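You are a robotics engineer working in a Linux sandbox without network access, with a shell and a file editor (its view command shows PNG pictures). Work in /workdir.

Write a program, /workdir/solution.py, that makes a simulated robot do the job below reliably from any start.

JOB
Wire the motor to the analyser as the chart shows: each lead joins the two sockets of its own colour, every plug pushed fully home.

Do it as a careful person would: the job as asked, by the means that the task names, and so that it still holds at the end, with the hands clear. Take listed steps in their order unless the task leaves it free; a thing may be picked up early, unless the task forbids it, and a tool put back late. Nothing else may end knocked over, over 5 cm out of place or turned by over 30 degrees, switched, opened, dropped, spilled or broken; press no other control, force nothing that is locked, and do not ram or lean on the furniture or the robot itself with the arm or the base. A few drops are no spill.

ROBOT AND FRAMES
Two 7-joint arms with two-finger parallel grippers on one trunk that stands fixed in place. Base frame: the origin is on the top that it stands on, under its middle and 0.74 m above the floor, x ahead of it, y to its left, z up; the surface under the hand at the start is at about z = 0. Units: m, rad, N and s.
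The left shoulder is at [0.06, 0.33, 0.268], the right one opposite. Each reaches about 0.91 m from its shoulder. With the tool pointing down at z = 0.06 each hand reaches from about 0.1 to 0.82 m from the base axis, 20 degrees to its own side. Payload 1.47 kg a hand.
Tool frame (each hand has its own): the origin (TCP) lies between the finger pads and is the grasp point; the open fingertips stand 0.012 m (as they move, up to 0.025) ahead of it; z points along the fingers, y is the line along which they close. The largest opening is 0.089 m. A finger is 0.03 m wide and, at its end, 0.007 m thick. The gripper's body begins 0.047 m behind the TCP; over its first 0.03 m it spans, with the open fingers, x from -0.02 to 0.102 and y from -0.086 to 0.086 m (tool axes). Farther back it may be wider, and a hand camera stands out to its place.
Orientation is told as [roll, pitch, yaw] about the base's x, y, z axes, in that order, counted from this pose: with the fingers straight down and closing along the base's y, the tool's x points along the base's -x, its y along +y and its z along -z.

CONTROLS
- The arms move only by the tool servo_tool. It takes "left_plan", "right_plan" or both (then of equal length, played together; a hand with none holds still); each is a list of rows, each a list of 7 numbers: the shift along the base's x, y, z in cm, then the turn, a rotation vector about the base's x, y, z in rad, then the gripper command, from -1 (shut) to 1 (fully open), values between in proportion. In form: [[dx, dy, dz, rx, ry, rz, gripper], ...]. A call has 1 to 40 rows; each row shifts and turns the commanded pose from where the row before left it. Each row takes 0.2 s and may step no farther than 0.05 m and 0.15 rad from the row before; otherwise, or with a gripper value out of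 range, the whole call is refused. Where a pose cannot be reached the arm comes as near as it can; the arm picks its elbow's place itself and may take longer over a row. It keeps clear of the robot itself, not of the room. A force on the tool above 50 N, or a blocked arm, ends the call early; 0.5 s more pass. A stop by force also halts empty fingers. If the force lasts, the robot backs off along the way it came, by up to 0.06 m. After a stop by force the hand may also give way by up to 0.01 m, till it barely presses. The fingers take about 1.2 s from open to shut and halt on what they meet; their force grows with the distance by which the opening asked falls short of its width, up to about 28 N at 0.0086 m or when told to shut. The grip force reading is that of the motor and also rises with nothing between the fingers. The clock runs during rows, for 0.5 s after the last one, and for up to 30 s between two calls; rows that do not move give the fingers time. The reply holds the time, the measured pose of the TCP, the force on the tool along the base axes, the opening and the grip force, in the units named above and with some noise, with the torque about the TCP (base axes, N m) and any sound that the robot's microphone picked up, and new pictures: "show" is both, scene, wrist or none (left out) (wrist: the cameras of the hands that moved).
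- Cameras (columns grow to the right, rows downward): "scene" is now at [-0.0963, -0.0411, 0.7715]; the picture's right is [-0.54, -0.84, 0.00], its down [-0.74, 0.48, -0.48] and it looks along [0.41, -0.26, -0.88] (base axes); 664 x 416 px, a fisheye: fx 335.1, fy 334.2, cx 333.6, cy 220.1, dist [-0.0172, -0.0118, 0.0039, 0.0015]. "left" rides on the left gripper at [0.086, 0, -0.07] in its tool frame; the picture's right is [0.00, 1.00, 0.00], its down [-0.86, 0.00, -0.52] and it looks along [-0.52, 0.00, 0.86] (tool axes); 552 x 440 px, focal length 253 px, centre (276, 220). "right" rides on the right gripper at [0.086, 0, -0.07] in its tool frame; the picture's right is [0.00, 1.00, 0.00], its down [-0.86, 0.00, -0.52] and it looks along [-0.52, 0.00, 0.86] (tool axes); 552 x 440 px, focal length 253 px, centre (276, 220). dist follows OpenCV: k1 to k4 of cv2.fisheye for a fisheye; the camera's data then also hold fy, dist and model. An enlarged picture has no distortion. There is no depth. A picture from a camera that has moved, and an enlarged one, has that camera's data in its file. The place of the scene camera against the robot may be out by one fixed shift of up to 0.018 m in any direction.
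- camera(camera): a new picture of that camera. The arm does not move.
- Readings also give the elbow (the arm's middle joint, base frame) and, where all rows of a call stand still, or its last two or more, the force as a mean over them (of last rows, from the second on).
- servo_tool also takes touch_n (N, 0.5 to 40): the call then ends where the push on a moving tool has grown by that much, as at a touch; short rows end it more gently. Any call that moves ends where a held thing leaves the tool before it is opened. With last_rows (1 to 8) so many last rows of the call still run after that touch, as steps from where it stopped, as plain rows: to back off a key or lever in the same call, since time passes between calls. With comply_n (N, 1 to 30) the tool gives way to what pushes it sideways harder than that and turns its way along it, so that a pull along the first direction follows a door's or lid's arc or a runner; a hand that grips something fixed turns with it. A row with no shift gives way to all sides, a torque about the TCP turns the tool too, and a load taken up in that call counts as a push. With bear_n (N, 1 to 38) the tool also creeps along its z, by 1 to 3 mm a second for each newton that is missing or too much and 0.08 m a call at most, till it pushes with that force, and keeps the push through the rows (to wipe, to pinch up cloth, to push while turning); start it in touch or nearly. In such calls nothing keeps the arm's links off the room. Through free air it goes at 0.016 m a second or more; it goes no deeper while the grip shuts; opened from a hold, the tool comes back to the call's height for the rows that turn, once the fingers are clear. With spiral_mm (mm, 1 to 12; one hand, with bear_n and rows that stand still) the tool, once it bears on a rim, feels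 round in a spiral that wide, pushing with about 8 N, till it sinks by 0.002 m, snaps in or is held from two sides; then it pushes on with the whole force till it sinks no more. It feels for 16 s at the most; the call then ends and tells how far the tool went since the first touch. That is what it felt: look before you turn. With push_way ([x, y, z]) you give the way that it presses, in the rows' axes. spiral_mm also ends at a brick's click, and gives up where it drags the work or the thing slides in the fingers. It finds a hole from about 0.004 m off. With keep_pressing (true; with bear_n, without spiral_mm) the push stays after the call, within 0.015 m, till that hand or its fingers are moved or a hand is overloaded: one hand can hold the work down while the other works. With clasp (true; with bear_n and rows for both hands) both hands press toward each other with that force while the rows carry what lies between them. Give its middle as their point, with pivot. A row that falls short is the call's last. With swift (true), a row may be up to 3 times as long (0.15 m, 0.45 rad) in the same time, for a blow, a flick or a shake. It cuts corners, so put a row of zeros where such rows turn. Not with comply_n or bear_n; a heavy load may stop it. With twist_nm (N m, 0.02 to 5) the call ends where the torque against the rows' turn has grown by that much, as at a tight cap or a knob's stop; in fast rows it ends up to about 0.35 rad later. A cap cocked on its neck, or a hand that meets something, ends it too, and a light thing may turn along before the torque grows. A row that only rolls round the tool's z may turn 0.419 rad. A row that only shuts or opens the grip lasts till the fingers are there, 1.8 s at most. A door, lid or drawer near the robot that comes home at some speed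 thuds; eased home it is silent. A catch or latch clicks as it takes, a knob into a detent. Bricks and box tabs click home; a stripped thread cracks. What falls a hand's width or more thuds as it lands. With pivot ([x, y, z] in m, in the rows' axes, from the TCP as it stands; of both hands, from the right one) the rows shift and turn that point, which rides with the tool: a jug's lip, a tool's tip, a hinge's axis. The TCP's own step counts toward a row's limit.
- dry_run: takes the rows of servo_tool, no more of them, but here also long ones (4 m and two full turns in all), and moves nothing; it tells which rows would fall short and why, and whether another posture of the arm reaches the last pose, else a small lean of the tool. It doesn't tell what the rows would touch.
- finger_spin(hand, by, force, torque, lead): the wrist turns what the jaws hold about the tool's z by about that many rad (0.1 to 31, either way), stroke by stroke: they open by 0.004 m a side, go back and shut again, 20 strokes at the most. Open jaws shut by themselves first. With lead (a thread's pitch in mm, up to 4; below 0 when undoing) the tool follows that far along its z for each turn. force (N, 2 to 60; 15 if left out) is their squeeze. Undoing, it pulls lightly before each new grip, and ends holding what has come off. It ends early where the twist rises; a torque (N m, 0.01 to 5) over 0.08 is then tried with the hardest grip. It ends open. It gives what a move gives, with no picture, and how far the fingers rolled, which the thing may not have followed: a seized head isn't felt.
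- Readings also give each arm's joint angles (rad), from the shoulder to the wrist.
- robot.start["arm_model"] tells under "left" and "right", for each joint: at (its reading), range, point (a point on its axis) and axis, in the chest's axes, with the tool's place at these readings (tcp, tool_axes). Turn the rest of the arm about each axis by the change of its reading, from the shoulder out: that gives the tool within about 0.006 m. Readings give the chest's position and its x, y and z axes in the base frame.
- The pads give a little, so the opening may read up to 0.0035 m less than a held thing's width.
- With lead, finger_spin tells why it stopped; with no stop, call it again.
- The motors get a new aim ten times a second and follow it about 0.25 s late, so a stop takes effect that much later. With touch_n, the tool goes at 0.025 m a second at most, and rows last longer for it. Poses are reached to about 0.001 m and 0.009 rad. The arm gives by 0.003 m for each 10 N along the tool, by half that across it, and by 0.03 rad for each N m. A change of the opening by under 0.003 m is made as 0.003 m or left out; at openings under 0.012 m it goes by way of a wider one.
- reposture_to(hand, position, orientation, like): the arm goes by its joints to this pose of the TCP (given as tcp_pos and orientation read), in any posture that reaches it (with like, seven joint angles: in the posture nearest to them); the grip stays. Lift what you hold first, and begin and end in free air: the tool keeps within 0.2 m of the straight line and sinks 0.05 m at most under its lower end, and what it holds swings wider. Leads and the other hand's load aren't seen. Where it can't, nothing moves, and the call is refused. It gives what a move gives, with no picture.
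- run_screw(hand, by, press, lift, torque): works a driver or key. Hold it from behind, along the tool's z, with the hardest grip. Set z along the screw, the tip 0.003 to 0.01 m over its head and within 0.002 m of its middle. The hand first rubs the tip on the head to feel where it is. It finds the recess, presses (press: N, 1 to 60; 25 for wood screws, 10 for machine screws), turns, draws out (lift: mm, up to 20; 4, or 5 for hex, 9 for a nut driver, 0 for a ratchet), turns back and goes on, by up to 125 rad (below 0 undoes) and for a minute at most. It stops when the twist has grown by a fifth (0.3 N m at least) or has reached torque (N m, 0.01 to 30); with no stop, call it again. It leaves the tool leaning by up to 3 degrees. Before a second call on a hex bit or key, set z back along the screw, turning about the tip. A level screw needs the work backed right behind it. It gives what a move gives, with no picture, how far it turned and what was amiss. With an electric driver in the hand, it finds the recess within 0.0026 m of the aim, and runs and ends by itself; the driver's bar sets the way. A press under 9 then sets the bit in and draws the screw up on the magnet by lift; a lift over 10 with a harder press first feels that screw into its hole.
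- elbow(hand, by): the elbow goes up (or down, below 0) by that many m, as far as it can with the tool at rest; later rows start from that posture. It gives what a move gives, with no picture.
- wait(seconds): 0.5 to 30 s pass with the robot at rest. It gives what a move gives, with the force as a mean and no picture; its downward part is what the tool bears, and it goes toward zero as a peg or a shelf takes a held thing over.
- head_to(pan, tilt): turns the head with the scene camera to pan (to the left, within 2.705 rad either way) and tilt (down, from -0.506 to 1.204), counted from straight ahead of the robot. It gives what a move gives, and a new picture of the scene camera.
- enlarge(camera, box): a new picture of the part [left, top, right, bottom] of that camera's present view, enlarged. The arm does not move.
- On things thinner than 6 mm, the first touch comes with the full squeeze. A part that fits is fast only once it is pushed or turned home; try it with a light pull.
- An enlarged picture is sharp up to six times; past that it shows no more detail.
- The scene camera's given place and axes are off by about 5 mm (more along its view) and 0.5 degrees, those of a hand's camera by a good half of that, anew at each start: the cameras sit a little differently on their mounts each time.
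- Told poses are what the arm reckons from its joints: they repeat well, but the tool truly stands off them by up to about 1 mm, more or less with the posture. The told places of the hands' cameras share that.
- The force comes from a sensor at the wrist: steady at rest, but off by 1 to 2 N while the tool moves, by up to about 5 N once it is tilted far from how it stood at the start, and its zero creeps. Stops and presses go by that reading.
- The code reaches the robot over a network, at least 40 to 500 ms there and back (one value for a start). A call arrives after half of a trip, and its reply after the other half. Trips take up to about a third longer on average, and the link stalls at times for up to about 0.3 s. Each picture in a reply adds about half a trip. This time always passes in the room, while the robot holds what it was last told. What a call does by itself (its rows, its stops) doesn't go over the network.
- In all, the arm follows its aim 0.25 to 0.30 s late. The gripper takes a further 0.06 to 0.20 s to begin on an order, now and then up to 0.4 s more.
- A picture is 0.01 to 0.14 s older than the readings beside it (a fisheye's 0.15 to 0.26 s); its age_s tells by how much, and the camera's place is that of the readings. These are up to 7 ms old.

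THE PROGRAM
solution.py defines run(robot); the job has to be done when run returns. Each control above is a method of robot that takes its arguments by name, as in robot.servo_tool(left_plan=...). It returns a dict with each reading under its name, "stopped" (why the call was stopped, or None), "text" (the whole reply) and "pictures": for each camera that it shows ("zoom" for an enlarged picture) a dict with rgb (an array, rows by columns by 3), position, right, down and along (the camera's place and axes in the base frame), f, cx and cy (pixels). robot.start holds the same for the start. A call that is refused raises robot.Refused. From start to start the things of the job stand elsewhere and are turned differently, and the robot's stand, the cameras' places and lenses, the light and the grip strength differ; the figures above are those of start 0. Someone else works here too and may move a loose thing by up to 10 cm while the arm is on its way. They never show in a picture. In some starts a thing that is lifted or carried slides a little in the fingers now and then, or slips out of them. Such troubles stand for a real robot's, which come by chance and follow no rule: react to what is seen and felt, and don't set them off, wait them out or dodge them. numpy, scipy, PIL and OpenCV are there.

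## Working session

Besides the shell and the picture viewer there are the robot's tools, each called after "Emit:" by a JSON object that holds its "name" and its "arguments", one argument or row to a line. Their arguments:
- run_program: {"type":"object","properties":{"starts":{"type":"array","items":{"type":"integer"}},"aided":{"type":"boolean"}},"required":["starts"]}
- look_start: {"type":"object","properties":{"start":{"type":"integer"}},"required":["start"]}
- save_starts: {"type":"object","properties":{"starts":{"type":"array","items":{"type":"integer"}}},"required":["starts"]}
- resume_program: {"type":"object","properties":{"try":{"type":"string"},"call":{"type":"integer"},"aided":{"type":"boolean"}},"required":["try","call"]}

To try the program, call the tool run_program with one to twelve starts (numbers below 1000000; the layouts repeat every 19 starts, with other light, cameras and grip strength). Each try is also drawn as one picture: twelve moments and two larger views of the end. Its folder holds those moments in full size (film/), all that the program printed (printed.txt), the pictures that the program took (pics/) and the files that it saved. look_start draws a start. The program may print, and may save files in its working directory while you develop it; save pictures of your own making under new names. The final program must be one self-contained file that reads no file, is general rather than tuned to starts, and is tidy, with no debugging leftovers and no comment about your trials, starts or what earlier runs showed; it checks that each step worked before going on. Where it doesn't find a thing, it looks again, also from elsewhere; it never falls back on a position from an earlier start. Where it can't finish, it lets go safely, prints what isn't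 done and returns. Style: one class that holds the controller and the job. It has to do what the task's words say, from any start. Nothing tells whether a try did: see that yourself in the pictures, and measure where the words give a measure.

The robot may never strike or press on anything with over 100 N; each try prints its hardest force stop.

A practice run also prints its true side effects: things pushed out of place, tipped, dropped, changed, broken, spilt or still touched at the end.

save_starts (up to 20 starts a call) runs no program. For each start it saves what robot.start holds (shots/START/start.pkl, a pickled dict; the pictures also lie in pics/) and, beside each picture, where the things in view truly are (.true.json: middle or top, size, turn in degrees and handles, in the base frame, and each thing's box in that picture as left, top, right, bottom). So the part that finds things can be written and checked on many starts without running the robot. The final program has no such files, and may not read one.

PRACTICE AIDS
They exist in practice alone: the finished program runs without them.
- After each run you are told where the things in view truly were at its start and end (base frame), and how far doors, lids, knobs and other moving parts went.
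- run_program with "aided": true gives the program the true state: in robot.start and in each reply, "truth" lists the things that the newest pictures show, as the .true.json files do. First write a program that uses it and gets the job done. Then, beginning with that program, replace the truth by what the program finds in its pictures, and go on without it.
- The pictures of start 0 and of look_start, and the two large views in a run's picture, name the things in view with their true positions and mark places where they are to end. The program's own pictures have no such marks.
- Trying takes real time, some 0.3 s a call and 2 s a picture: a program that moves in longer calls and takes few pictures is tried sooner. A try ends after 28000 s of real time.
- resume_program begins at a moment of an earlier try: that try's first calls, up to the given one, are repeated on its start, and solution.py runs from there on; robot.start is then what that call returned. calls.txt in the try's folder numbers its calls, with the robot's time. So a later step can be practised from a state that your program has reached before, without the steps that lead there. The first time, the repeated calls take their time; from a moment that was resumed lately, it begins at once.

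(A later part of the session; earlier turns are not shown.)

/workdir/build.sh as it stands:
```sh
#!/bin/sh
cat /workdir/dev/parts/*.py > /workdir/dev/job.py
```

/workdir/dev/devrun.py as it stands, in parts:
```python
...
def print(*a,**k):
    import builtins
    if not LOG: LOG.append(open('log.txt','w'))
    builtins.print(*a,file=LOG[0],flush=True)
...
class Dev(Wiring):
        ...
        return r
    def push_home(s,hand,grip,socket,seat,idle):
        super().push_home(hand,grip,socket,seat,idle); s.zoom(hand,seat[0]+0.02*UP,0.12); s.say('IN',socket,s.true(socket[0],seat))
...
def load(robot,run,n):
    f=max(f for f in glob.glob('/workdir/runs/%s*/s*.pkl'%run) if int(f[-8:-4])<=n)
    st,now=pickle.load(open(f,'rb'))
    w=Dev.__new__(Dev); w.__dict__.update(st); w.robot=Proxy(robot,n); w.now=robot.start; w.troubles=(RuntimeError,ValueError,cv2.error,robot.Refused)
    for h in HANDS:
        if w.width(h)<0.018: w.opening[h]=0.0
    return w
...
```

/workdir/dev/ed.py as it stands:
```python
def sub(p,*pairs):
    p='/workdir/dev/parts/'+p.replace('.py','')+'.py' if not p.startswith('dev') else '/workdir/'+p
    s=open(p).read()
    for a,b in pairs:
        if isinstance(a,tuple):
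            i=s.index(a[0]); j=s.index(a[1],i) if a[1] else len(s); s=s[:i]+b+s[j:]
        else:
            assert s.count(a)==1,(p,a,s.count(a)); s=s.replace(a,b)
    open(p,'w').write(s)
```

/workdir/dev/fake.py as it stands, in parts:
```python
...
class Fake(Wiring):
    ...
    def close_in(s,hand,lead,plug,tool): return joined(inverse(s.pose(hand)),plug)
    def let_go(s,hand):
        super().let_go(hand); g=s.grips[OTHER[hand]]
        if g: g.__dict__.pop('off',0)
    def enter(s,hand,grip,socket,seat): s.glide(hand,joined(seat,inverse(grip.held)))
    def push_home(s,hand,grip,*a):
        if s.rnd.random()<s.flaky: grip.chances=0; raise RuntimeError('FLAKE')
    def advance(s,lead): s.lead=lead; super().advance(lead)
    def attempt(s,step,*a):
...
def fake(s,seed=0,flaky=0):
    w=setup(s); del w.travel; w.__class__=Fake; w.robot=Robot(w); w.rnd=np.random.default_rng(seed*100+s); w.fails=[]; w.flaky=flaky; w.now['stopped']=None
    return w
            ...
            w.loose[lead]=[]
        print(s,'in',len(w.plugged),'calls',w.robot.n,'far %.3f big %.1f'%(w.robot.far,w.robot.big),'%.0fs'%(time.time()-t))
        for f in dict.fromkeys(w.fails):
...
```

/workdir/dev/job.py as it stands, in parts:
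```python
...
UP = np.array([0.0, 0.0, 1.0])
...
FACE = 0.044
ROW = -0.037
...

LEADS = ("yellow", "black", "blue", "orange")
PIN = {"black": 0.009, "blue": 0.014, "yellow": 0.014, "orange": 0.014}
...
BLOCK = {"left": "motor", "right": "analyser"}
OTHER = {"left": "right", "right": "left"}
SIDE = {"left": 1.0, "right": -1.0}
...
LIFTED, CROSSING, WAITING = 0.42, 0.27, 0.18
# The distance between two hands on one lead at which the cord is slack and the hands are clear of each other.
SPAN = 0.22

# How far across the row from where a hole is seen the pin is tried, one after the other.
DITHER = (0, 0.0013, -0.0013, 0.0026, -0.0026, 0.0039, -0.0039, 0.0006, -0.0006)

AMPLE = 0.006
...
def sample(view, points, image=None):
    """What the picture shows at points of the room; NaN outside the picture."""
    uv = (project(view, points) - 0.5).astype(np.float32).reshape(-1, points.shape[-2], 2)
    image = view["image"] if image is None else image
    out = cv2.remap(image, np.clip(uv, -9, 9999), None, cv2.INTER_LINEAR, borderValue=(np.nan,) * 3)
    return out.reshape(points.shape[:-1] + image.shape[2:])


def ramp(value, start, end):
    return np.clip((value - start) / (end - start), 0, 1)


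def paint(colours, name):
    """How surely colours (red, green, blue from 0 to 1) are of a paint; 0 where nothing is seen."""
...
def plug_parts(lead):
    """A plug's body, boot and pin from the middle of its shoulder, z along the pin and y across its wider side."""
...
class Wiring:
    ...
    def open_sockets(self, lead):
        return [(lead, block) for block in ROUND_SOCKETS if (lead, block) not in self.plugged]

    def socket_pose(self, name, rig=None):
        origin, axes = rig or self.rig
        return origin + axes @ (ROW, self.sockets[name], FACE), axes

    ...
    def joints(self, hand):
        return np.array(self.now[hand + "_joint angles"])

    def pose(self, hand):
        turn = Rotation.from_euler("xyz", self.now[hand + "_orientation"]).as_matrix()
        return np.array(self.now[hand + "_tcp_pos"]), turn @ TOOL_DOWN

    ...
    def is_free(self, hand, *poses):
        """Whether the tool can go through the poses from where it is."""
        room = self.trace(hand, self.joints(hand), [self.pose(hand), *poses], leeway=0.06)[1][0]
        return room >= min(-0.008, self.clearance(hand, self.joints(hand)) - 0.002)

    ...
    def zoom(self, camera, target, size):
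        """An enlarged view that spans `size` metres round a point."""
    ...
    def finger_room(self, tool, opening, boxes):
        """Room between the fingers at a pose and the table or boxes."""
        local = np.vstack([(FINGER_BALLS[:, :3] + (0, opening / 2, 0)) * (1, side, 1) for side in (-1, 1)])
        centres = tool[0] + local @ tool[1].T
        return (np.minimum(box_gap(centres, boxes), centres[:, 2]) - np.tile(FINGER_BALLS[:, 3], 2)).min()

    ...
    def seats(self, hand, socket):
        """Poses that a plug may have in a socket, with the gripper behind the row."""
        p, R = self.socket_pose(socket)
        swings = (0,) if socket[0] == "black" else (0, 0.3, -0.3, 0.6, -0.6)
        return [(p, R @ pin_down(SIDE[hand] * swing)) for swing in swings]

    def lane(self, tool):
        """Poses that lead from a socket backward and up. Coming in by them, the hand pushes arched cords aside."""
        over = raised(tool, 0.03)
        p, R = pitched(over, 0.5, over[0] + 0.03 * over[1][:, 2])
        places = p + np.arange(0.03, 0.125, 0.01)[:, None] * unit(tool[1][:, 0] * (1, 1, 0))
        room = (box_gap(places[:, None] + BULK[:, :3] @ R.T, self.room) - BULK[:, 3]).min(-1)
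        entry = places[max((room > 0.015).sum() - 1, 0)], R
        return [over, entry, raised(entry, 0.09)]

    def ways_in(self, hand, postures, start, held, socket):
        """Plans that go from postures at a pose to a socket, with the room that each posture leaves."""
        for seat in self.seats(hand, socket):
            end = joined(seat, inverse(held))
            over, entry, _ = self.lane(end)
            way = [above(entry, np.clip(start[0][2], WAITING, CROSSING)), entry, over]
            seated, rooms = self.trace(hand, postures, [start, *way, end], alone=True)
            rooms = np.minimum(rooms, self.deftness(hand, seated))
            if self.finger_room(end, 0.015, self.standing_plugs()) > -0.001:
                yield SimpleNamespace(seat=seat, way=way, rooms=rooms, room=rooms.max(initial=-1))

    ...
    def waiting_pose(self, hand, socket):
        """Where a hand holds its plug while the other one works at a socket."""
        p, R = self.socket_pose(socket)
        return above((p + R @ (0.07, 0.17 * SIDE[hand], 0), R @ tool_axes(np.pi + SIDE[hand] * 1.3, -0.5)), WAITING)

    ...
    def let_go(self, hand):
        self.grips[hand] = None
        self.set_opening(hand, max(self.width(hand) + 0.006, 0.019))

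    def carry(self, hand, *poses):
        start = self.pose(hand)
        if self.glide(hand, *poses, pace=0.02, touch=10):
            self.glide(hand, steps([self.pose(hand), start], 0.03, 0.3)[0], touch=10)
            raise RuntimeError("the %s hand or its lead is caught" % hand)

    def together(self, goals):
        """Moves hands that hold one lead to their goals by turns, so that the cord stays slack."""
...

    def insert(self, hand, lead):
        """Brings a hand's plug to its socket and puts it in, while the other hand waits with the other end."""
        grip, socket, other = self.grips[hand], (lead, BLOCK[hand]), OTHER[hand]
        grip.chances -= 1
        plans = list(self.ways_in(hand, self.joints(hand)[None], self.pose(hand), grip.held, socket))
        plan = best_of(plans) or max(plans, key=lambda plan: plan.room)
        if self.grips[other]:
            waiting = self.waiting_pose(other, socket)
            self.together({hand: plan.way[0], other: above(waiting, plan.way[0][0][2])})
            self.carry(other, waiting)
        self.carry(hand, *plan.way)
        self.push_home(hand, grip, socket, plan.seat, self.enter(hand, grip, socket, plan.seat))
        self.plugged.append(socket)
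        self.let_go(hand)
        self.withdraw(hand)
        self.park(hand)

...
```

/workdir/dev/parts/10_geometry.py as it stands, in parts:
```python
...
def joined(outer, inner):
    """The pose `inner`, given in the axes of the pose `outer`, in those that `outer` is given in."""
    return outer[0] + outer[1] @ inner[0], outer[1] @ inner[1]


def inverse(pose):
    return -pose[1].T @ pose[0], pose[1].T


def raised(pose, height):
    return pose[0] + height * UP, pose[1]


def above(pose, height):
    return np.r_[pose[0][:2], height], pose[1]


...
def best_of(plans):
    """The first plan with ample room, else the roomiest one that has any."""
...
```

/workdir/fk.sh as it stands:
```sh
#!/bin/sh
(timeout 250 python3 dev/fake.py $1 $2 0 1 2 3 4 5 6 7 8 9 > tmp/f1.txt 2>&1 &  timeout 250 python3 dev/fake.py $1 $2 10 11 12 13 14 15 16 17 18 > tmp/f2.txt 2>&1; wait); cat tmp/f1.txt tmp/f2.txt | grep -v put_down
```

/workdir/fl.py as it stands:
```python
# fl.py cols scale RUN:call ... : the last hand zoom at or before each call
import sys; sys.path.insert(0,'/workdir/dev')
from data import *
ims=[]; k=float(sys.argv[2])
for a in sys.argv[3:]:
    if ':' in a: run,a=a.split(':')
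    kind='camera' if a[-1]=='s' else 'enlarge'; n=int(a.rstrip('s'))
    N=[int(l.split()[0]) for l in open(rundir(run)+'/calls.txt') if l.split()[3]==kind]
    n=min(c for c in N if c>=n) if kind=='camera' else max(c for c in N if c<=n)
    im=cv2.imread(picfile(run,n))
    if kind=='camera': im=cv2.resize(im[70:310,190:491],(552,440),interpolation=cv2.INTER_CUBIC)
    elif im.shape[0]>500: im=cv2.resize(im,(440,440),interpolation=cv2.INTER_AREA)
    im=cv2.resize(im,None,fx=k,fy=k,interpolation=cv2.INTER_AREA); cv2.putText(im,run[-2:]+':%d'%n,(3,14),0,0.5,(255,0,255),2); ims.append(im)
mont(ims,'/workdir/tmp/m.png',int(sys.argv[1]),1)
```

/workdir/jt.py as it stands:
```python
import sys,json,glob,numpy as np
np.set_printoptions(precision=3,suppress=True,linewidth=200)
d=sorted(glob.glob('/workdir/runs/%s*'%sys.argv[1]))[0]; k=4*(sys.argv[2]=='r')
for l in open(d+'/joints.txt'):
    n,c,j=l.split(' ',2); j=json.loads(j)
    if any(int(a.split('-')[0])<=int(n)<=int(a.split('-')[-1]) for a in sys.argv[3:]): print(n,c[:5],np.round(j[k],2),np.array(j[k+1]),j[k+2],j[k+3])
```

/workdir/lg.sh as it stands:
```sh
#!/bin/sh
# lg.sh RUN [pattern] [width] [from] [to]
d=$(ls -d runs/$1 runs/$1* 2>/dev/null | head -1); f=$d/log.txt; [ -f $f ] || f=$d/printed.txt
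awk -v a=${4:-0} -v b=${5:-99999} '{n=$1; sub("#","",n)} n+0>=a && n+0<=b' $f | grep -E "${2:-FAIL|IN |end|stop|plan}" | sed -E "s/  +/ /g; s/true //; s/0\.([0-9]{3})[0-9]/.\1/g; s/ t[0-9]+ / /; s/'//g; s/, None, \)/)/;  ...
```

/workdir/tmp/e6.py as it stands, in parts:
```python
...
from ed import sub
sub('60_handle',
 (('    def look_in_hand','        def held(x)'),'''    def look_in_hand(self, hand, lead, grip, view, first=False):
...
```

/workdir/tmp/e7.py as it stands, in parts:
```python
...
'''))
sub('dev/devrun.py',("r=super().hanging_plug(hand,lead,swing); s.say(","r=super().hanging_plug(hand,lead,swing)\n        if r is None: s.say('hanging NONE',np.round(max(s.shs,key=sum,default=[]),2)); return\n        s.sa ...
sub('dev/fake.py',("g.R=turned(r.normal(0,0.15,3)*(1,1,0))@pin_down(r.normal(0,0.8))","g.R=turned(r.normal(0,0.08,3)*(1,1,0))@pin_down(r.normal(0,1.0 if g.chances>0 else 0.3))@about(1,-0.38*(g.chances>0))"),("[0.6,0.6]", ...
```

View /workdir/tmp/m.png

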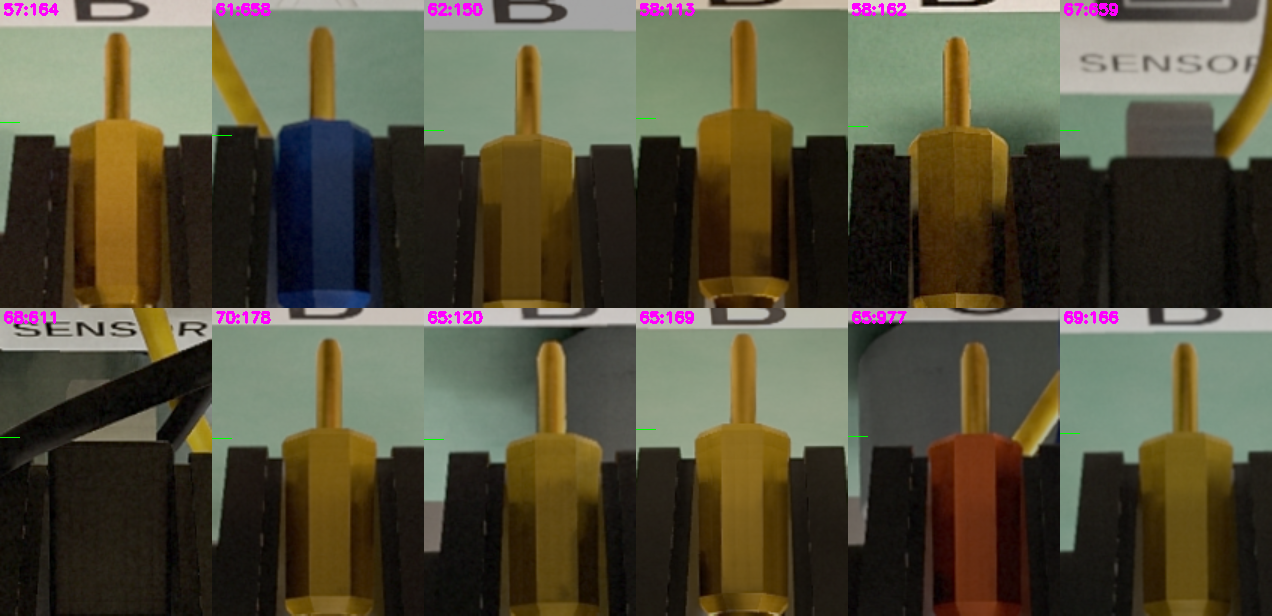

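```bash
cd /workdir && cat > tmp/e.py <<'E'
import sys; sys.path.insert(0,'/workdir/dev')
from ed import sub
sub('05_things',('''        "gold": (15, 28, 62, 80), "green": (85, 105, 170, 185)}
''','''        "warm": (-15, -5, 64, 74), "gold": (15, 28, 62, 80), "green": (85, 105, 170, 185)}
SHADED = {"black": "black", "blue": "blue", "yellow": "warm", "orange": "warm"}
'''))
sub('14_vision',('''        return ramp(hue, a, b) * ramp(hue, d, c)''','''        return ramp((hue - a) % 360, 0, b - a) * ramp((hue - a) % 360, d - a, c - a)'''),
('''    body, boot, pin = plug_parts(lead)
    if lead != "black":
        return [body, boot, pin], [pin]
    front = np.maximum(body[0], (-1, -1, -0.014)), lead
''','''    (body, _), (boot, _), pin = plug_parts(lead)
    if lead != "black":
        return [(body, SHADED[lead]), (boot, SHADED[lead]), pin], [pin]
    front = np.maximum(body, (-1, -1, -0.014)), lead
'''))
sub('16_plugs',(('    along = np.arange(-0.018, 0.0151','def rest_height'),'''    along = np.arange(-0.018, 0.0191, 0.0005)
    spots = np.array([[(0.0055, y, z) for z in along] for y in np.linspace(-0.005, 0.005, 11)])
    colours = np.nan_to_num(sample(view, plug[0] + spots @ plug[1].T), nan=1.0)
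    bright = colours.max(-1) + 0.02
    if lead == "black":
        body = (paint(colours, lead) * ramp(bright / np.median(bright[:, :20]), 2.6, 1.6)).mean(0)
    else:
        body = paint(colours / (bright + 0.05)[..., None], SHADED[lead]).mean(0)
    end = 5 + np.cumsum(body - 0.58)[4:-8].argmax()
    return along[end] - 0.00025, body[:end][-16:].mean() - body[end:end + 8].mean()


'''))
E
python3 tmp/e.py && ./build.sh && python3 slides.py
```

```text
048_start61 658 blue right True [-1.6 -1.6 -2.1] slide 0.8 clear 0.94 y 0.6
048_start62 739 black right True [ 4.  -2.7  1.8] slide 2.8 clear 0.96 y 1.8
050_start67 659 black left True [ 0.8 -1.5  3.3] slide -3.7 clear 1.00 y 0.6
050_start68 611 black right True [-0.4 -1.2  0.3] slide 6.8 clear 0.19 y 0.9
110 [-0.09 -1.19  0.04  0.79] [1.4  0.88 0.82 0.18]
```

```bash
cd /workdir && cat > tmp/e.py <<'E'
import sys; sys.path.insert(0,'/workdir/dev')
from ed import sub
sub('05_things',('LEADS = ("yellow", "black", "blue", "orange")','LEADS = ("black", "yellow", "blue", "orange")'),
('''SPAN = 0.22
''','''SPAN = 0.22

# The distance between a lead's plugs at which its cord is lifted off the rig but not yet taut.
STRETCH = 0.27
'''))
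sub('55_plan',('def lane(self, tool):','def lane(self, tool, length=0.12):'),
('np.arange(0.03, 0.125, 0.01)','np.arange(0.03, length + 0.005, 0.01)'),
('''        """Plans that go from postures at a pose to a socket, with the room that each posture leaves."""
''','''        """Plans that go from postures at a pose to a socket, with the room that each posture leaves.

        A lead's second plug comes by a short lane, so that its cord is not dragged behind the row.
        """
        length = 0.12 if len(self.open_sockets(socket[0])) > 1 else 0.04
'''),
('over, entry, _ = self.lane(end)','over, entry, _ = self.lane(end, length)'))
sub('60_handle',(('    def insert(','        self.carry(hand, *plan.way)'),'''    def lay_forward(self, hand, lead):
        """Lifts a lead whose other end is in over the row, and lets its slack down in front of the rig."""
        p, R = joined(self.seats(hand, (lead, BLOCK[hand]))[0], inverse(self.grips[hand].held))
        apart = self.sockets[lead, "motor"] - self.sockets[lead, "analyser"]
        for reach in (0.1, 0.07, 0.04):
            front = p - reach * self.rig[1][:, 0], R
            way = [raised((p, R), np.sqrt(STRETCH ** 2 - apart ** 2)),
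                   raised(front, np.sqrt(STRETCH ** 2 - apart ** 2 - reach ** 2)), above(front, WAITING - 0.03)]
            if self.is_free(hand, *way):
                self.carry(hand, *way)
                return

    def insert(self, hand, lead):
        """Brings a hand's plug to its socket and puts it in, while the other hand waits with the other end."""
        grip, socket, other = self.grips[hand], (lead, BLOCK[hand]), OTHER[hand]
        grip.chances -= 1
        if not self.grips[other]:
            self.lay_forward(hand, lead)
        plans = list(self.ways_in(hand, self.joints(hand)[None], self.pose(hand), grip.held, socket))
        if not plans:
            raise RuntimeError("the fingers have no room at the %s socket of the %s" % socket)
        plan = best_of(plans) or max(plans, key=lambda plan: plan.room)
        if self.grips[other]:
            waiting = self.waiting_pose(other, socket)
            self.together({hand: plan.way[0], other: above(waiting, plan.way[0][0][2])})
            self.carry(other, waiting)
'''))
sub('dev/fake.py',('    def advance(s,lead):','''    def lay_forward(s,hand,lead):
        n=s.robot.n; super().lay_forward(hand,lead); s.laid=getattr(s,'laid',[])+[round((s.socket_pose((lead,BLOCK[hand]))[0]-s.pose(hand)[0])@s.rig[1][:,0]*100+1) if s.robot.n>n else 0]
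    def advance(s,lead):'''),("'%.0fs'%(time.time()-t))","'%.0fs'%(time.time()-t),w.laid)"))
E
python3 tmp/e.py && ./build.sh && ./fk.sh 2 0 | cut -c1-170
```

```text
0 in 8 calls 329 far 0.301 big 1.7 8s [10, 10, 10, 10]
1 in 8 calls 332 far 0.301 big 1.0 9s [10, 10, 10, 10]
2 in 8 calls 358 far 0.298 big 1.8 9s [10, 10, 10, 10]
3 in 8 calls 341 far 0.300 big 1.4 9s [10, 10, 10, 10]
4 in 8 calls 381 far 0.297 big 1.6 11s [10, 10, 10, 10]
5 in 8 calls 356 far 0.298 big 2.0 9s [10, 10, 10, 10]
6 in 8 calls 353 far 0.297 big 1.2 9s [10, 10, 10, 10]
7 in 8 calls 332 far 0.296 big 1.9 9s [10, 10, 10, 10]
8 in 8 calls 355 far 0.307 big 1.2 9s [10, 10, 10, 10]
9 in 8 calls 351 far 0.306 big 1.6 9s [10, 10, 10, 10]
10 in 8 calls 428 far 0.301 big 1.2 11s [10, 10, 10, 10]
     1 bla:the black plug is caught ask[catch]
11 in 8 calls 369 far 0.302 big 1.1 11s [10, 10, 10, 10]
12 in 8 calls 371 far 0.300 big 1.8 10s [10, 10, 10, 10]
13 in 8 calls 341 far 0.295 big 1.5 8s [10, 10, 10, 10]
14 in 8 calls 351 far 0.294 big 1.7 9s [10, 10, 10, 10]
15 in 8 calls 346 far 0.294 big 1.8 9s [10, 10, 10, 10]
16 in 8 calls 348 far 0.294 big 1.6 9s [10, 10, 10, 10]
17 in 8 calls 347 far 0.299 big 2.0 9s [10, 10, 10, 10]
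18 in 8 calls 341 far 0.303 big 1.9 9s [10, 10, 10, 10]
```

```bash
cd /workdir && sed -n 991,1012p runs/054_start65/calls.txt | tr '\n' ';'; python3 jt.py 054_start65 l 991-1003 | cut -c1-130; python3 jt.py 054_start65 r 1002-1011| cut -c1-130; python3 fl.py 3 0.8 054_start65:991s 997s 999s 1012s 1195s 1200
```

```text
991 1753.3 s enlarge;992 1753.6 s camera;993 1758.3 s servo_tool;994 1763.2 s servo_tool;995 1764.6 s servo_tool;996 1765.7 s wait;997 1765.8 s camera;998 1766.1 s camera;999 1767.2 s wait;1000 1767.4 s camera;1001 1769.2 s servo_tool;1002 1770.7 s servo_tool;1003 1771.7 s servo_tool;1004 1773.6 s reposture_to;1005 1778.5 s servo_tool;1006 1782.7 s servo_tool;1007 1785.4 s servo_tool;1008 1787.0 s servo_tool;1009 1790.6 s servo_tool;1010 1795.5 s servo_tool;1011 1799.7 s servo_tool;1012 1800.9 s wait;993 servo [ 0.27 -0.15  0.65  2.5   0.41  0.97  0.72] [0.23  0.027 0.118] [-0.3, 0.0, -0.1] 0.0128
994 servo [ 0.26 -0.33  0.61  2.41  0.32  1.1   0.76] [0.265 0.031 0.192] [0.0, -0.1, -0.3] 0.0128
995 servo [ 0.27 -0.35  0.59  2.37  0.31  1.16  0.77] [0.266 0.03  0.21 ] [0.0, -0.2, -0.3] 0.0128
996 wait [ 0.27 -0.35  0.59  2.37  0.32  1.16  0.77] [0.265 0.03  0.21 ] [0.0, -0.2, -0.2] 0.0128
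999 wait [ 0.27 -0.35  0.59  2.37  0.32  1.16  0.77] [0.265 0.03  0.21 ] [0.0, -0.1, -0.1] 0.0128
1001 servo [ 0.25 -0.48  0.56  2.57  0.71  1.03  1.22] [0.245 0.02  0.191] [0.1, 0.1, 0.0] 0.0128
1002 servo [ 0.29 -0.61  0.6   2.74  1.02  0.88  1.55] [0.232 0.013 0.179] [0.0, -0.4, -0.3] 0.0128
1003 servo [ 0.29 -0.62  0.59  2.74  1.02  0.89  1.55] [0.232 0.014 0.18 ] [0.1, -0.1, 0.0] 0.0128
1002 servo [ 0.5  -0.19 -0.45  1.69 -0.09  1.66  0.63] [ 0.468 -0.344  0.41 ] [-0.4, -0.2, -0.4] 0.0197
1003 servo [ 0.5  -0.19 -0.45  1.7  -0.09  1.66  0.63] [ 0.468 -0.344  0.41 ] [-0.5, 0.0, -0.3] 0.0197
1004 repos [ 0.93 -0.54 -0.28  2.59 -0.09  1.17  0.66] [ 0.291 -0.153  0.2  ] [-0.6, 0.0, 0.3] 0.0197
1005 servo [ 0.94 -0.36 -0.34  2.73 -0.01  0.92  0.57] [ 0.274 -0.154  0.11 ] [-0.9, -0.3, 0.2] 0.0197
1006 servo [ 1.04 -0.26 -0.43  2.7   0.23  1.21  0.43] [ 0.186 -0.161  0.105] [-2.2, -0.4, 0.6] 0.0197
1007 servo [ 1.05 -0.17 -0.43  2.73  0.27  1.11  0.39] [ 0.185 -0.161  0.077] [-2.5, -1.3, 0.6] 0.0191
1008 servo [ 1.05 -0.18 -0.43  2.73  0.27  1.11  0.39] [ 0.185 -0.161  0.077] [-2.2, -0.7, 0.9] 0.0139
1009 servo [ 1.03 -0.26 -0.41  2.7   0.23  1.21  0.44] [ 0.185 -0.161  0.105] [-2.2, -0.4, 0.6] 0.0136
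1010 servo [ 0.94 -0.37 -0.34  2.74 -0.08  0.84  0.61] [ 0.291 -0.153  0.111] [-0.7, 0.1, 0.2] 0.0136
1011 servo [ 0.94 -0.54 -0.3   2.59 -0.09  1.17  0.65] [ 0.292 -0.154  0.201] [-1.0, -0.3, 0.1] 0.0136Traceback (most recent call last):
  File "/workdir/fl.py", line 9, in <module>
    n=min(c for c in N if c>=n) if kind=='camera' else max(c for c in N if c<=n)
      ~~~^^^^^^^^^^^^^^^^^^^^^^
ValueError: min() iterable argument is empty
```

View /workdir/tmp/m.png

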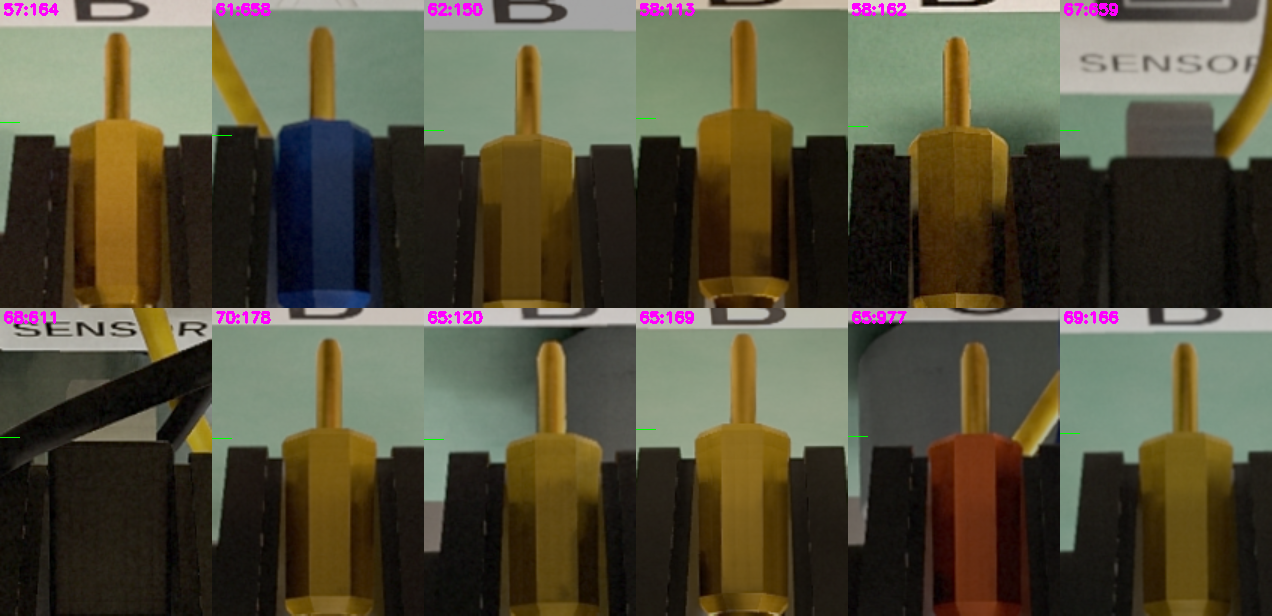

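```bash
cd /workdir && python3 fl.py 3 0.8 054_start65:991s 997s 999s 1012s 1199 1200; python3 - <<'E'
import sys,pickle,glob
for n in (977,991,992,997,1000,1013):
    try: v=pickle.load(open('/workdir/runs/054_start65/v%04d.pkl'%n,'rb'))
    except Exception as e: print(n,e); continue
    print(n,[(t['centre'],t['yaw'],t['tilt']) for t in v['truth'] if t['name']=='sensor plug'])
E
```

```text
977 [([0.163, -0.007, 0.057], -84.0, 1)]
991 [([0.163, -0.007, 0.057], -84.0, 1)]
992 [([0.163, -0.007, 0.057], -84.0, 1)]
997 [([0.163, -0.007, 0.057], -84.0, 1)]
1000 [([0.163, -0.007, 0.057], -84.0, 1)]
1013 [([0.163, -0.007, 0.057], -84.0, 1)]
```

View /workdir/tmp/m.png

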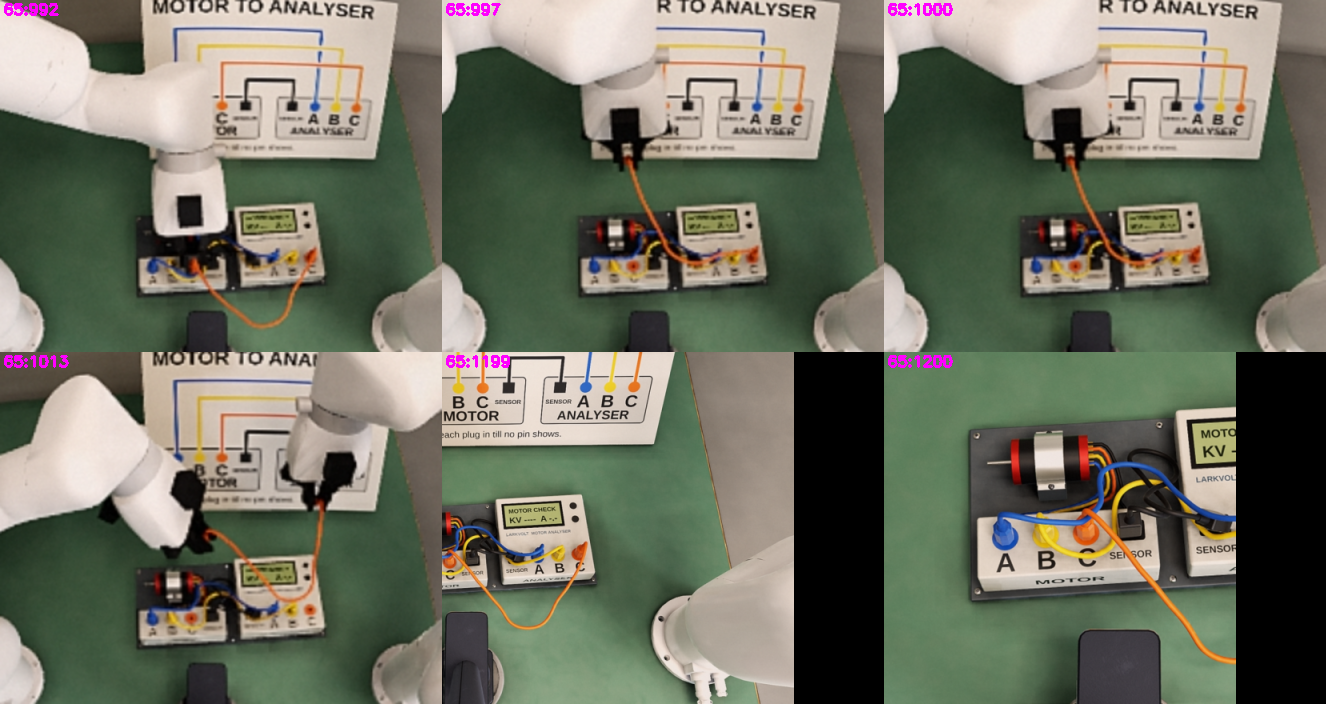

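```bash
cd /workdir && python3 - <<'E'
import sys,pickle,glob
last=None
for f in sorted(glob.glob('/workdir/runs/054_start65/v*.pkl')):
    v=pickle.load(open(f,'rb'))
    if v['n']<480 or not v['truth']: continue
    r=[(t['centre'],t['yaw'],t['tilt']) for t in v['truth'] if t['name']=='sensor plug' and t['centre'][1]<-0.04 and t['centre'][2]<0.1]
    if r and r!=last: print(v['n'],r); last=r
E
./lg.sh 054_start65 "IN |press|heard|==|touch" 230 480 830 | cut -c1-230
```

```text
483 [([0.159, -0.071, 0.066], -86.0, 0)]
499 [([0.168, -0.071, 0.061], -86.0, 1)]
508 [([0.168, -0.071, 0.057], -86.0, 1)]
515 [([0.169, -0.071, 0.061], -87.0, 4)]
521 [([0.169, -0.07, 0.061], -86.0, 4)]
545 [([0.169, -0.071, 0.061], -86.0, 4)]
567 [([0.169, -0.071, 0.062], -86.0, 4)]
591 [([0.169, -0.071, 0.062], -86.0, 5)]
610 [([0.169, -0.07, 0.062], -86.0, 5)]
722 [([0.169, -0.07, 0.062], -86.0, 6)]
741 [([0.169, -0.069, 0.062], -86.0, 7)]
751 [([0.169, -0.068, 0.062], -86.0, 8)]
758 [([0.17, -0.069, 0.062], -86.0, 8)]
818 [([0.167, -0.066, 0.062], -88.0, 13)]
842 [([0.166, -0.066, 0.062], -88.0, 13)]
1039 [([0.164, -0.069, 0.063], -124.0, 36)]
1199 [([0.164, -0.068, 0.063], -125.0, 39)]
#498 press 13 False z0 82.6 0.0,-0,3 -0.3:-0,1,5 -0.4:-1,-2,9 -1.7:-1,-2,10 -2.1:-2,-0,10 -2.8:-2,-1,13 -3.3:-1,-2,16 -2.5,2,1
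 #506 [heard: snap]
#507 press 18 True z0 80.1 0.0,0,3 -0.1:-1,0,8 -0.3:-1,-2,12 -0.5:-0,-1,13 -2.2:-2,-1,12 -2.8:-0,-1,13 -4.6,-1,13 -4.5,2,-0
#508 IN (black, analyser) | err [-0.3 0.9 -0.5] yaw4 tilt89
#514 == black
#558 press 13 False z0 76.9 0.0,-0,5 -0.1,1,6 -0.2,2,10 -0.3:-0,2,15 1.2,-0,1
#583 press 13 False z0 77.1 0.0:-1,0,3 -0.5,1,5 -1.0:-0,2,9 -1.0:-1,1,12 -1.1:-1,1,15 -0.2,-2,2
#590 press 13 False z0 77.6 0.0,0,5 -0.2,0,6 -0.4:-1,-1,8 -0.9:-1,-0,12 -0.9:-2,1,16 0.1,-2,2
#598 press 18 False z0 77.4 0.0,-0,6 -0.2,-0,7 -0.5:-0,1,11 -0.6:-1,2,14 -1.4:-2,0,16 -1.5:-1,1,18 -1.0,-4,-3
 #608 [heard: snap]
#609 press 30 True z0 84.3 0.0:-0,1,3 0.0:-1,-0,5 -0.4:-2,0,8 -0.8:-2,0,10 -1.3:-1,2,14 -1.7:-2,2,16 -5.3,0,7 -5.2,-2,2
#610 IN (black, motor) | err [-1. 1.2 -0.5] yaw5 tilt87
#616 == 
#621 == blue
#632 == blue
#657 == blue
#672 == blue
#694 == blue
#740 press 13 False z0 82.2 0.0,-0,0 -0.2:-0,-1,6 -0.2:-1,0,9 -0.3,-3,12 -0.5:-2,-2,14 -0.3,2,-0
 #749 [heard: snap]
#750 press 18 True z0 81.9 0.0:-0,0,3 -0.1:-1,2,6 -0.1:-0,-1,9 -0.2:-1,-2,12 -0.4,-1,14 -1.4,-1,15 -3.1:-1,-1,15 -6.6:-1,1,9 -6.6:-1,3,0
#751 IN (blue, analyser) | err [ 0. 1. -1.] yaw46 tilt88
#757 == blue
#791 press 13 False z0 79.5 0.0,0,4 -0.2:-0,1,7 -0.4:-1,1,10 -0.9:-2,-0,12 -1.1:-0,2,13 -0.1,-0,0
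#799 press 18 False z0 79.4 0.0:-0,0,4 -0.1:-1,1,7 -0.4:-1,1,10 -0.8:-1,-0,12 -1.5:-1,-0,15 -2.0:-2,0,19 -1.1,-2,-1
 #808 [heard: snap]
#809 press 30 True z0 83.7 0.0:-1,0,4 0.0,1,6 -0.3:-0,2,9 -1.2:-2,0,13 -1.7:-2,0,15 -4.6:-0,-1,8 -4.6,-3,0
#810 IN (blue, motor) | err [-0.8 1.5 -1. ] yaw52 tilt89
#816 == 
#821 == orange
```

```bash
cd /workdir && python3 jt.py 054_start65 r 505-514 | cut -c1-130; python3 fl.py 3 0.8 054_start65:483 499 508 515s 521 620
```

```text
505 servo [ 0.62 -0.16  0.35  2.68  0.45  0.92  0.55] [ 0.175 -0.07   0.077] [-1.1, -1.7, 13.1] 0.0168
506 servo [ 0.62 -0.16  0.35  2.68  0.45  0.91  0.55] [ 0.175 -0.07   0.075] [-1.0, -1.5, 13.1] 0.0168
507 servo [ 0.62 -0.16  0.35  2.69  0.45  0.9   0.55] [ 0.175 -0.071  0.076] [2.1, 2.1, 0.4] 0.0168
509 servo [ 0.62 -0.17  0.35  2.69  0.44  0.91  0.56] [ 0.175 -0.071  0.076] [-0.9, 0.7, 0.8] 0.0229
510 servo [ 0.55 -0.3   0.41  2.7   0.22  0.77  0.7 ] [ 0.244 -0.067  0.108] [-0.1, -0.1, 0.0] 0.0229
511 servo [ 0.51 -0.47  0.4   2.62  0.12  0.87  0.74] [ 0.279 -0.064  0.18 ] [0.2, -0.1, -0.4] 0.0229
512 servo [ 0.51 -0.5   0.39  2.59  0.12  0.94  0.72] [ 0.279 -0.064  0.199] [0.3, -0.2, -0.2] 0.0229
513 repos [ 0.49 -0.2  -0.44  1.7  -0.1   1.65  0.72] [ 0.468 -0.344  0.411] [0.0, -0.2, -0.1] 0.0229
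514 wait [ 0.48 -0.2  -0.44  1.7  -0.1   1.65  0.72] [ 0.468 -0.344  0.411] [-0.1, -0.1, 0.0] 0.0229
```

View /workdir/tmp/m.png

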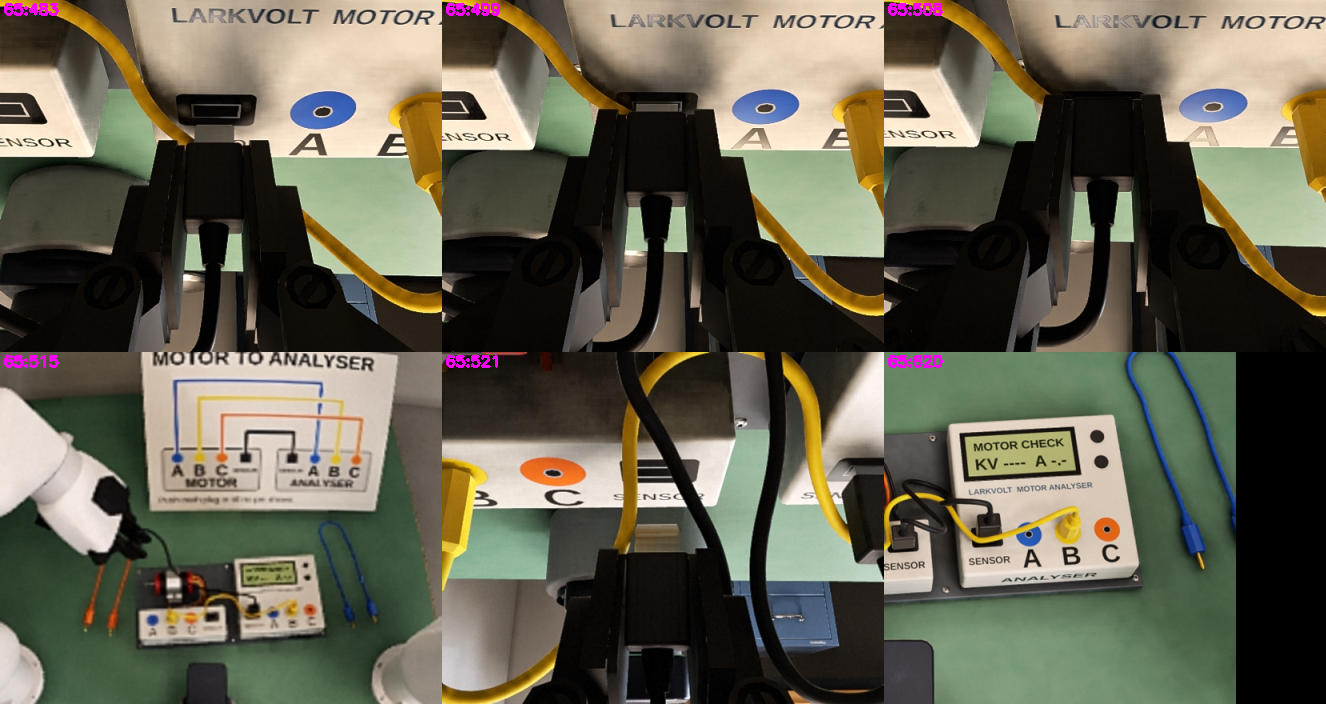

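```bash
cd /workdir && cat > tmp/e.py <<'E'
import sys; sys.path.insert(0,'/workdir/dev')
from ed import sub
sub('60_handle',('''            if self.is_free(hand, *way):
                self.carry(hand, *way)
''','''            if self.finger_room(raised(way[-1], -0.025), 0.02, self.room) > 0.01 and self.is_free(hand, *way):
                self.carry(hand, *way)
'''))
sub('dev/devrun.py',('''    def push_home(s''','''    def let_go(s,hand):
        super().let_go(hand)
        if sys._getframe(1).f_code.co_name=='insert': s.zoom(hand,s.socket_pose(s.plugged[-1])[0]+0.02*UP,0.12)
    def withdraw(s,hand):
        super().withdraw(hand)
        if sys._getframe(1).f_code.co_name=='insert': s.zoom(hand,s.rig[0]+s.rig[1]@(ROW,0.08*SIDE[hand],FACE+0.015),0.2)
    def push_home(s'''))
E
python3 tmp/e.py && ./build.sh && ./fk.sh 1 0 | cut -c1-170
```

```text
0 in 8 calls 355 far 0.301 big 1.7 10s [10, 10, 10, 10]
1 in 8 calls 341 far 0.294 big 1.4 9s [10, 10, 10, 10]
2 in 8 calls 350 far 0.294 big 1.4 10s [10, 10, 10, 10]
3 in 8 calls 354 far 0.298 big 1.3 10s [10, 10, 10, 10]
4 in 8 calls 344 far 0.296 big 2.3 8s [10, 10, 10, 10]
5 in 8 calls 332 far 0.294 big 2.1 8s [10, 10, 10, 10]
6 in 8 calls 391 far 0.296 big 1.5 10s [10, 10, 10, 10]
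     1 bla:the black plug is caught ask[catch]
7 in 8 calls 352 far 0.296 big 1.8 10s [7, 10, 10, 7]
8 in 8 calls 338 far 0.295 big 1.7 9s [4, 10, 10, 4]
9 in 8 calls 330 far 0.294 big 1.9 9s [10, 10, 10, 10]
10 in 8 calls 347 far 0.294 big 1.5 8s [10, 10, 10, 10]
11 in 8 calls 349 far 0.303 big 1.5 10s [10, 10, 10, 7]
12 in 8 calls 369 far 0.295 big 1.7 11s [10, 10, 10, 10]
13 in 8 calls 365 far 0.301 big 2.2 9s [10, 10, 10, 10]
14 in 8 calls 371 far 0.307 big 1.6 10s [10, 10, 10, 10]
15 in 8 calls 337 far 0.297 big 1.7 8s [10, 10, 10, 10]
16 in 8 calls 348 far 0.307 big 1.7 9s [10, 10, 10, 10]
     1 bla:the arm fell short[together] r q6:-17@1.0
17 in 8 calls 341 far 0.298 big 2.0 8s [10, 10, 10, 10]
18 in 8 calls 335 far 0.306 big 1.9 9s [10, 10, 10, 10]
```

Emit:
{"name": "run_program", "arguments": {
  "starts": [65,69,71,72],
  "aided": true
}}

```text
start 65: the program ran to its end; ended at 1732 s after 1028 calls; force stops 0; side effects: none; picture: runs/055_start65/film.png
truly, at the start (base frame, m): blue phase lead middle [0.286, -0.238, 0.003]; blue phase plug middle [0.178, -0.24, 0.006], turned 102.0 degrees; blue phase plug middle [0.187, -0.281, 0.006], turned 102.0 degrees; yellow phase lead middle [0.405, 0.237, 0.003]; yellow phase plug middle [0.31, 0.288, 0.006], turned 72.0 degrees; yellow phase plug middle [0.297, 0.248, 0.006], turned 72.0 degrees; orange phase lead middle [0.273, 0.161, 0.003]; orange phase plug middle [0.171, 0.198, 0.006], turned 81.0 degrees; orange phase plug middle [0.165, 0.156, 0.006], turned 81.0 degrees; sensor lead middle [0.328, -0.337, 0.003]; sensor plug middle [0.219, -0.331, 0.006], turned 110.0 degrees; sensor plug middle [0.233, -0.37, 0.006], turned 110.0 degrees; wiring chart middle [0.479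, -0.104, 0.133], turned -89.0 degrees; motor test rig middle [0.201, -0.036, 0.027], turned -86.0 degrees
truly, at the end (base frame, m): blue phase lead middle [0.129, -0.006, 0.078]; blue phase plug middle [0.17, -0.103, 0.054], turned -129.0 degrees; yellow phase lead middle [0.181, -0.037, 0.076]; yellow phase plug middle [0.159, 0.055, 0.054], turned -80.0 degrees; yellow phase plug middle [0.172, -0.133, 0.056], turned -133.0 degrees; orange phase lead middle [0.113, -0.07, 0.098]; orange phase plug middle [0.174, -0.162, 0.055], turned -111.0 degrees; sensor lead middle [0.123, -0.044, 0.058]; sensor plug middle [0.163, -0.008, 0.057], turned 96.0 degrees; sensor plug middle [0.167, -0.07, 0.057], turned -87.0 degrees; wiring chart middle [0.479, -0.104, 0.133], turned -89.0 degrees

start 69: the program ran to its end; ended at 1441 s after 854 calls; force stops 0; side effects: none; picture: runs/055_start69/film.png
truly, at the start (base frame, m): blue phase lead middle [0.32, -0.234, 0.003]; blue phase plug middle [0.232, -0.171, 0.006], turned 82.0 degrees; blue phase plug middle [0.226, -0.213, 0.006], turned 82.0 degrees; yellow phase lead middle [0.267, 0.295, 0.003]; yellow phase plug middle [0.159, 0.298, 0.006], turned 100.0 degrees; yellow phase plug middle [0.166, 0.256, 0.006], turned 100.0 degrees; orange phase lead middle [0.324, 0.234, 0.003]; orange phase plug middle [0.22, 0.204, 0.006], turned 117.0 degrees; orange phase plug middle [0.239, 0.166, 0.006], turned 117.0 degrees; sensor lead middle [0.406, -0.324, 0.003]; sensor plug middle [0.303, -0.347, 0.006], turned 114.0 degrees; sensor plug middle [0.32, -0.386, 0.006], turned 114.0 degrees; motor test rig middle [0.363, -0.051, 0.027], turned -95.0 degrees; wiring chart middle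 [0.644, -0.029, 0.133], turned -91.0 degrees
truly, at the end (base frame, m): blue phase lead middle [0.286, -0.001, 0.094]; blue phase plug middle [0.321, -0.111, 0.054], turned -142.0 degrees; blue phase plug middle [0.339, 0.076, 0.055], turned -137.0 degrees; yellow phase lead middle [0.281, -0.049, 0.079]; yellow phase plug middle [0.319, -0.141, 0.055], turned -146.0 degrees; yellow phase plug middle [0.336, 0.046, 0.055], turned 12.0 degrees; orange phase lead middle [0.271, -0.075, 0.094]; orange phase plug middle [0.316, -0.171, 0.055], turned -97.0 degrees; orange phase plug middle [0.333, 0.016, 0.054], turned -51.0 degrees; sensor lead middle [0.272, -0.049, 0.064]; sensor plug middle [0.324, -0.081, 0.057], turned -96.0 degrees; sensor plug middle [0.33, -0.016, 0.057], turned -96.0 degrees

start 71: the program ran to its end; ended at 1404 s after 732 calls; force stops 0; side effects: none; picture: runs/055_start71/film.png
truly, at the start (base frame, m): blue phase lead middle [0.238, -0.223, 0.003]; blue phase plug middle [0.127, -0.214, 0.006], turned 113.0 degrees; blue phase plug middle [0.144, -0.253, 0.006], turned 113.0 degrees; yellow phase lead middle [0.255, 0.274, 0.003]; yellow phase plug middle [0.149, 0.297, 0.006], turned 89.0 degrees; yellow phase plug middle [0.148, 0.256, 0.006], turned 89.0 degrees; orange phase lead middle [0.192, 0.102, 0.003]; orange phase plug middle [0.112, 0.091, 0.006], turned 73.0 degrees; orange phase plug middle [0.1, 0.051, 0.006], turned 73.0 degrees; sensor lead middle [0.447, -0.339, 0.003]; sensor plug middle [0.341, -0.341, 0.006], turned 103.0 degrees; sensor plug middle [0.35, -0.382, 0.006], turned 103.0 degrees; wiring chart middle [0.568, 0.014, 0.133], turned -92.0 degrees; motor test rig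 middle [0.28, -0.044, 0.027], turned -99.0 degrees
truly, at the end (base frame, m): blue phase lead middle [0.208, 0.01, 0.081]; blue phase plug middle [0.235, -0.102, 0.054], turned -172.0 degrees; blue phase plug middle [0.265, 0.084, 0.054], turned -121.0 degrees; yellow phase lead middle [0.206, -0.038, 0.075]; yellow phase plug middle [0.26, 0.054, 0.055], turned -55.0 degrees; yellow phase plug middle [0.23, -0.131, 0.055], turned -56.0 degrees; orange phase lead middle [0.192, 0.102, 0.003]; orange phase plug middle [0.112, 0.091, 0.006], turned 73.0 degrees; orange phase plug middle [0.1, 0.051, 0.006], turned 73.0 degrees; sensor lead middle [0.195, -0.04, 0.057]; sensor plug middle [0.24, -0.071, 0.057], turned -99.0 degrees; sensor plug middle [0.25, -0.006, 0.057], turned -100.0 degrees

start 72: the program ran to its end; ended at 1748 s after 893 calls; force stops 0; side effects: none; picture: runs/055_start72/film.png
truly, at the start (base frame, m): blue phase lead middle [0.152, -0.227, 0.005]; blue phase plug middle [0.052, -0.179, 0.006], turned 89.0 degrees; blue phase plug middle [0.051, -0.221, 0.006], turned 89.0 degrees; yellow phase lead middle [0.348, 0.339, 0.003]; yellow phase plug middle [0.241, 0.356, 0.006], turned 92.0 degrees; yellow phase plug middle [0.243, 0.314, 0.006], turned 92.0 degrees; orange phase lead middle [0.331, 0.197, 0.003]; orange phase plug middle [0.235, 0.225, 0.006], turned 80.0 degrees; orange phase plug middle [0.228, 0.184, 0.006], turned 80.0 degrees; sensor lead middle [0.253, -0.323, 0.003]; sensor plug middle [0.175, -0.252, 0.006], turned 59.0 degrees; sensor plug middle [0.154, -0.288, 0.006], turned 59.0 degrees; wiring chart middle [0.51, 0.006, 0.133], turned -84.0 degrees; motor test rig middle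 [0.279, -0.041, 0.027], turned -100.0 degrees
truly, at the end (base frame, m): blue phase lead middle [0.224, 0.01, 0.059]; blue phase plug middle [0.233, -0.098, 0.055], turned 120.0 degrees; blue phase plug middle [0.264, 0.087, 0.055], turned -50.0 degrees; yellow phase lead middle [0.242, -0.033, 0.073]; yellow phase plug middle [0.259, 0.058, 0.055], turned -54.0 degrees; yellow phase plug middle [0.228, -0.127, 0.054], turned -53.0 degrees; orange phase lead middle [0.188, -0.047, 0.084]; orange phase plug middle [0.222, -0.157, 0.055], turned 170.0 degrees; orange phase plug middle [0.254, 0.028, 0.054], turned -54.0 degrees; sensor lead middle [0.229, -0.068, 0.083]; sensor plug middle [0.249, -0.004, 0.057], turned -99.0 degrees; sensor plug middle [0.238, -0.066, 0.057], turned -100.0 degrees
```

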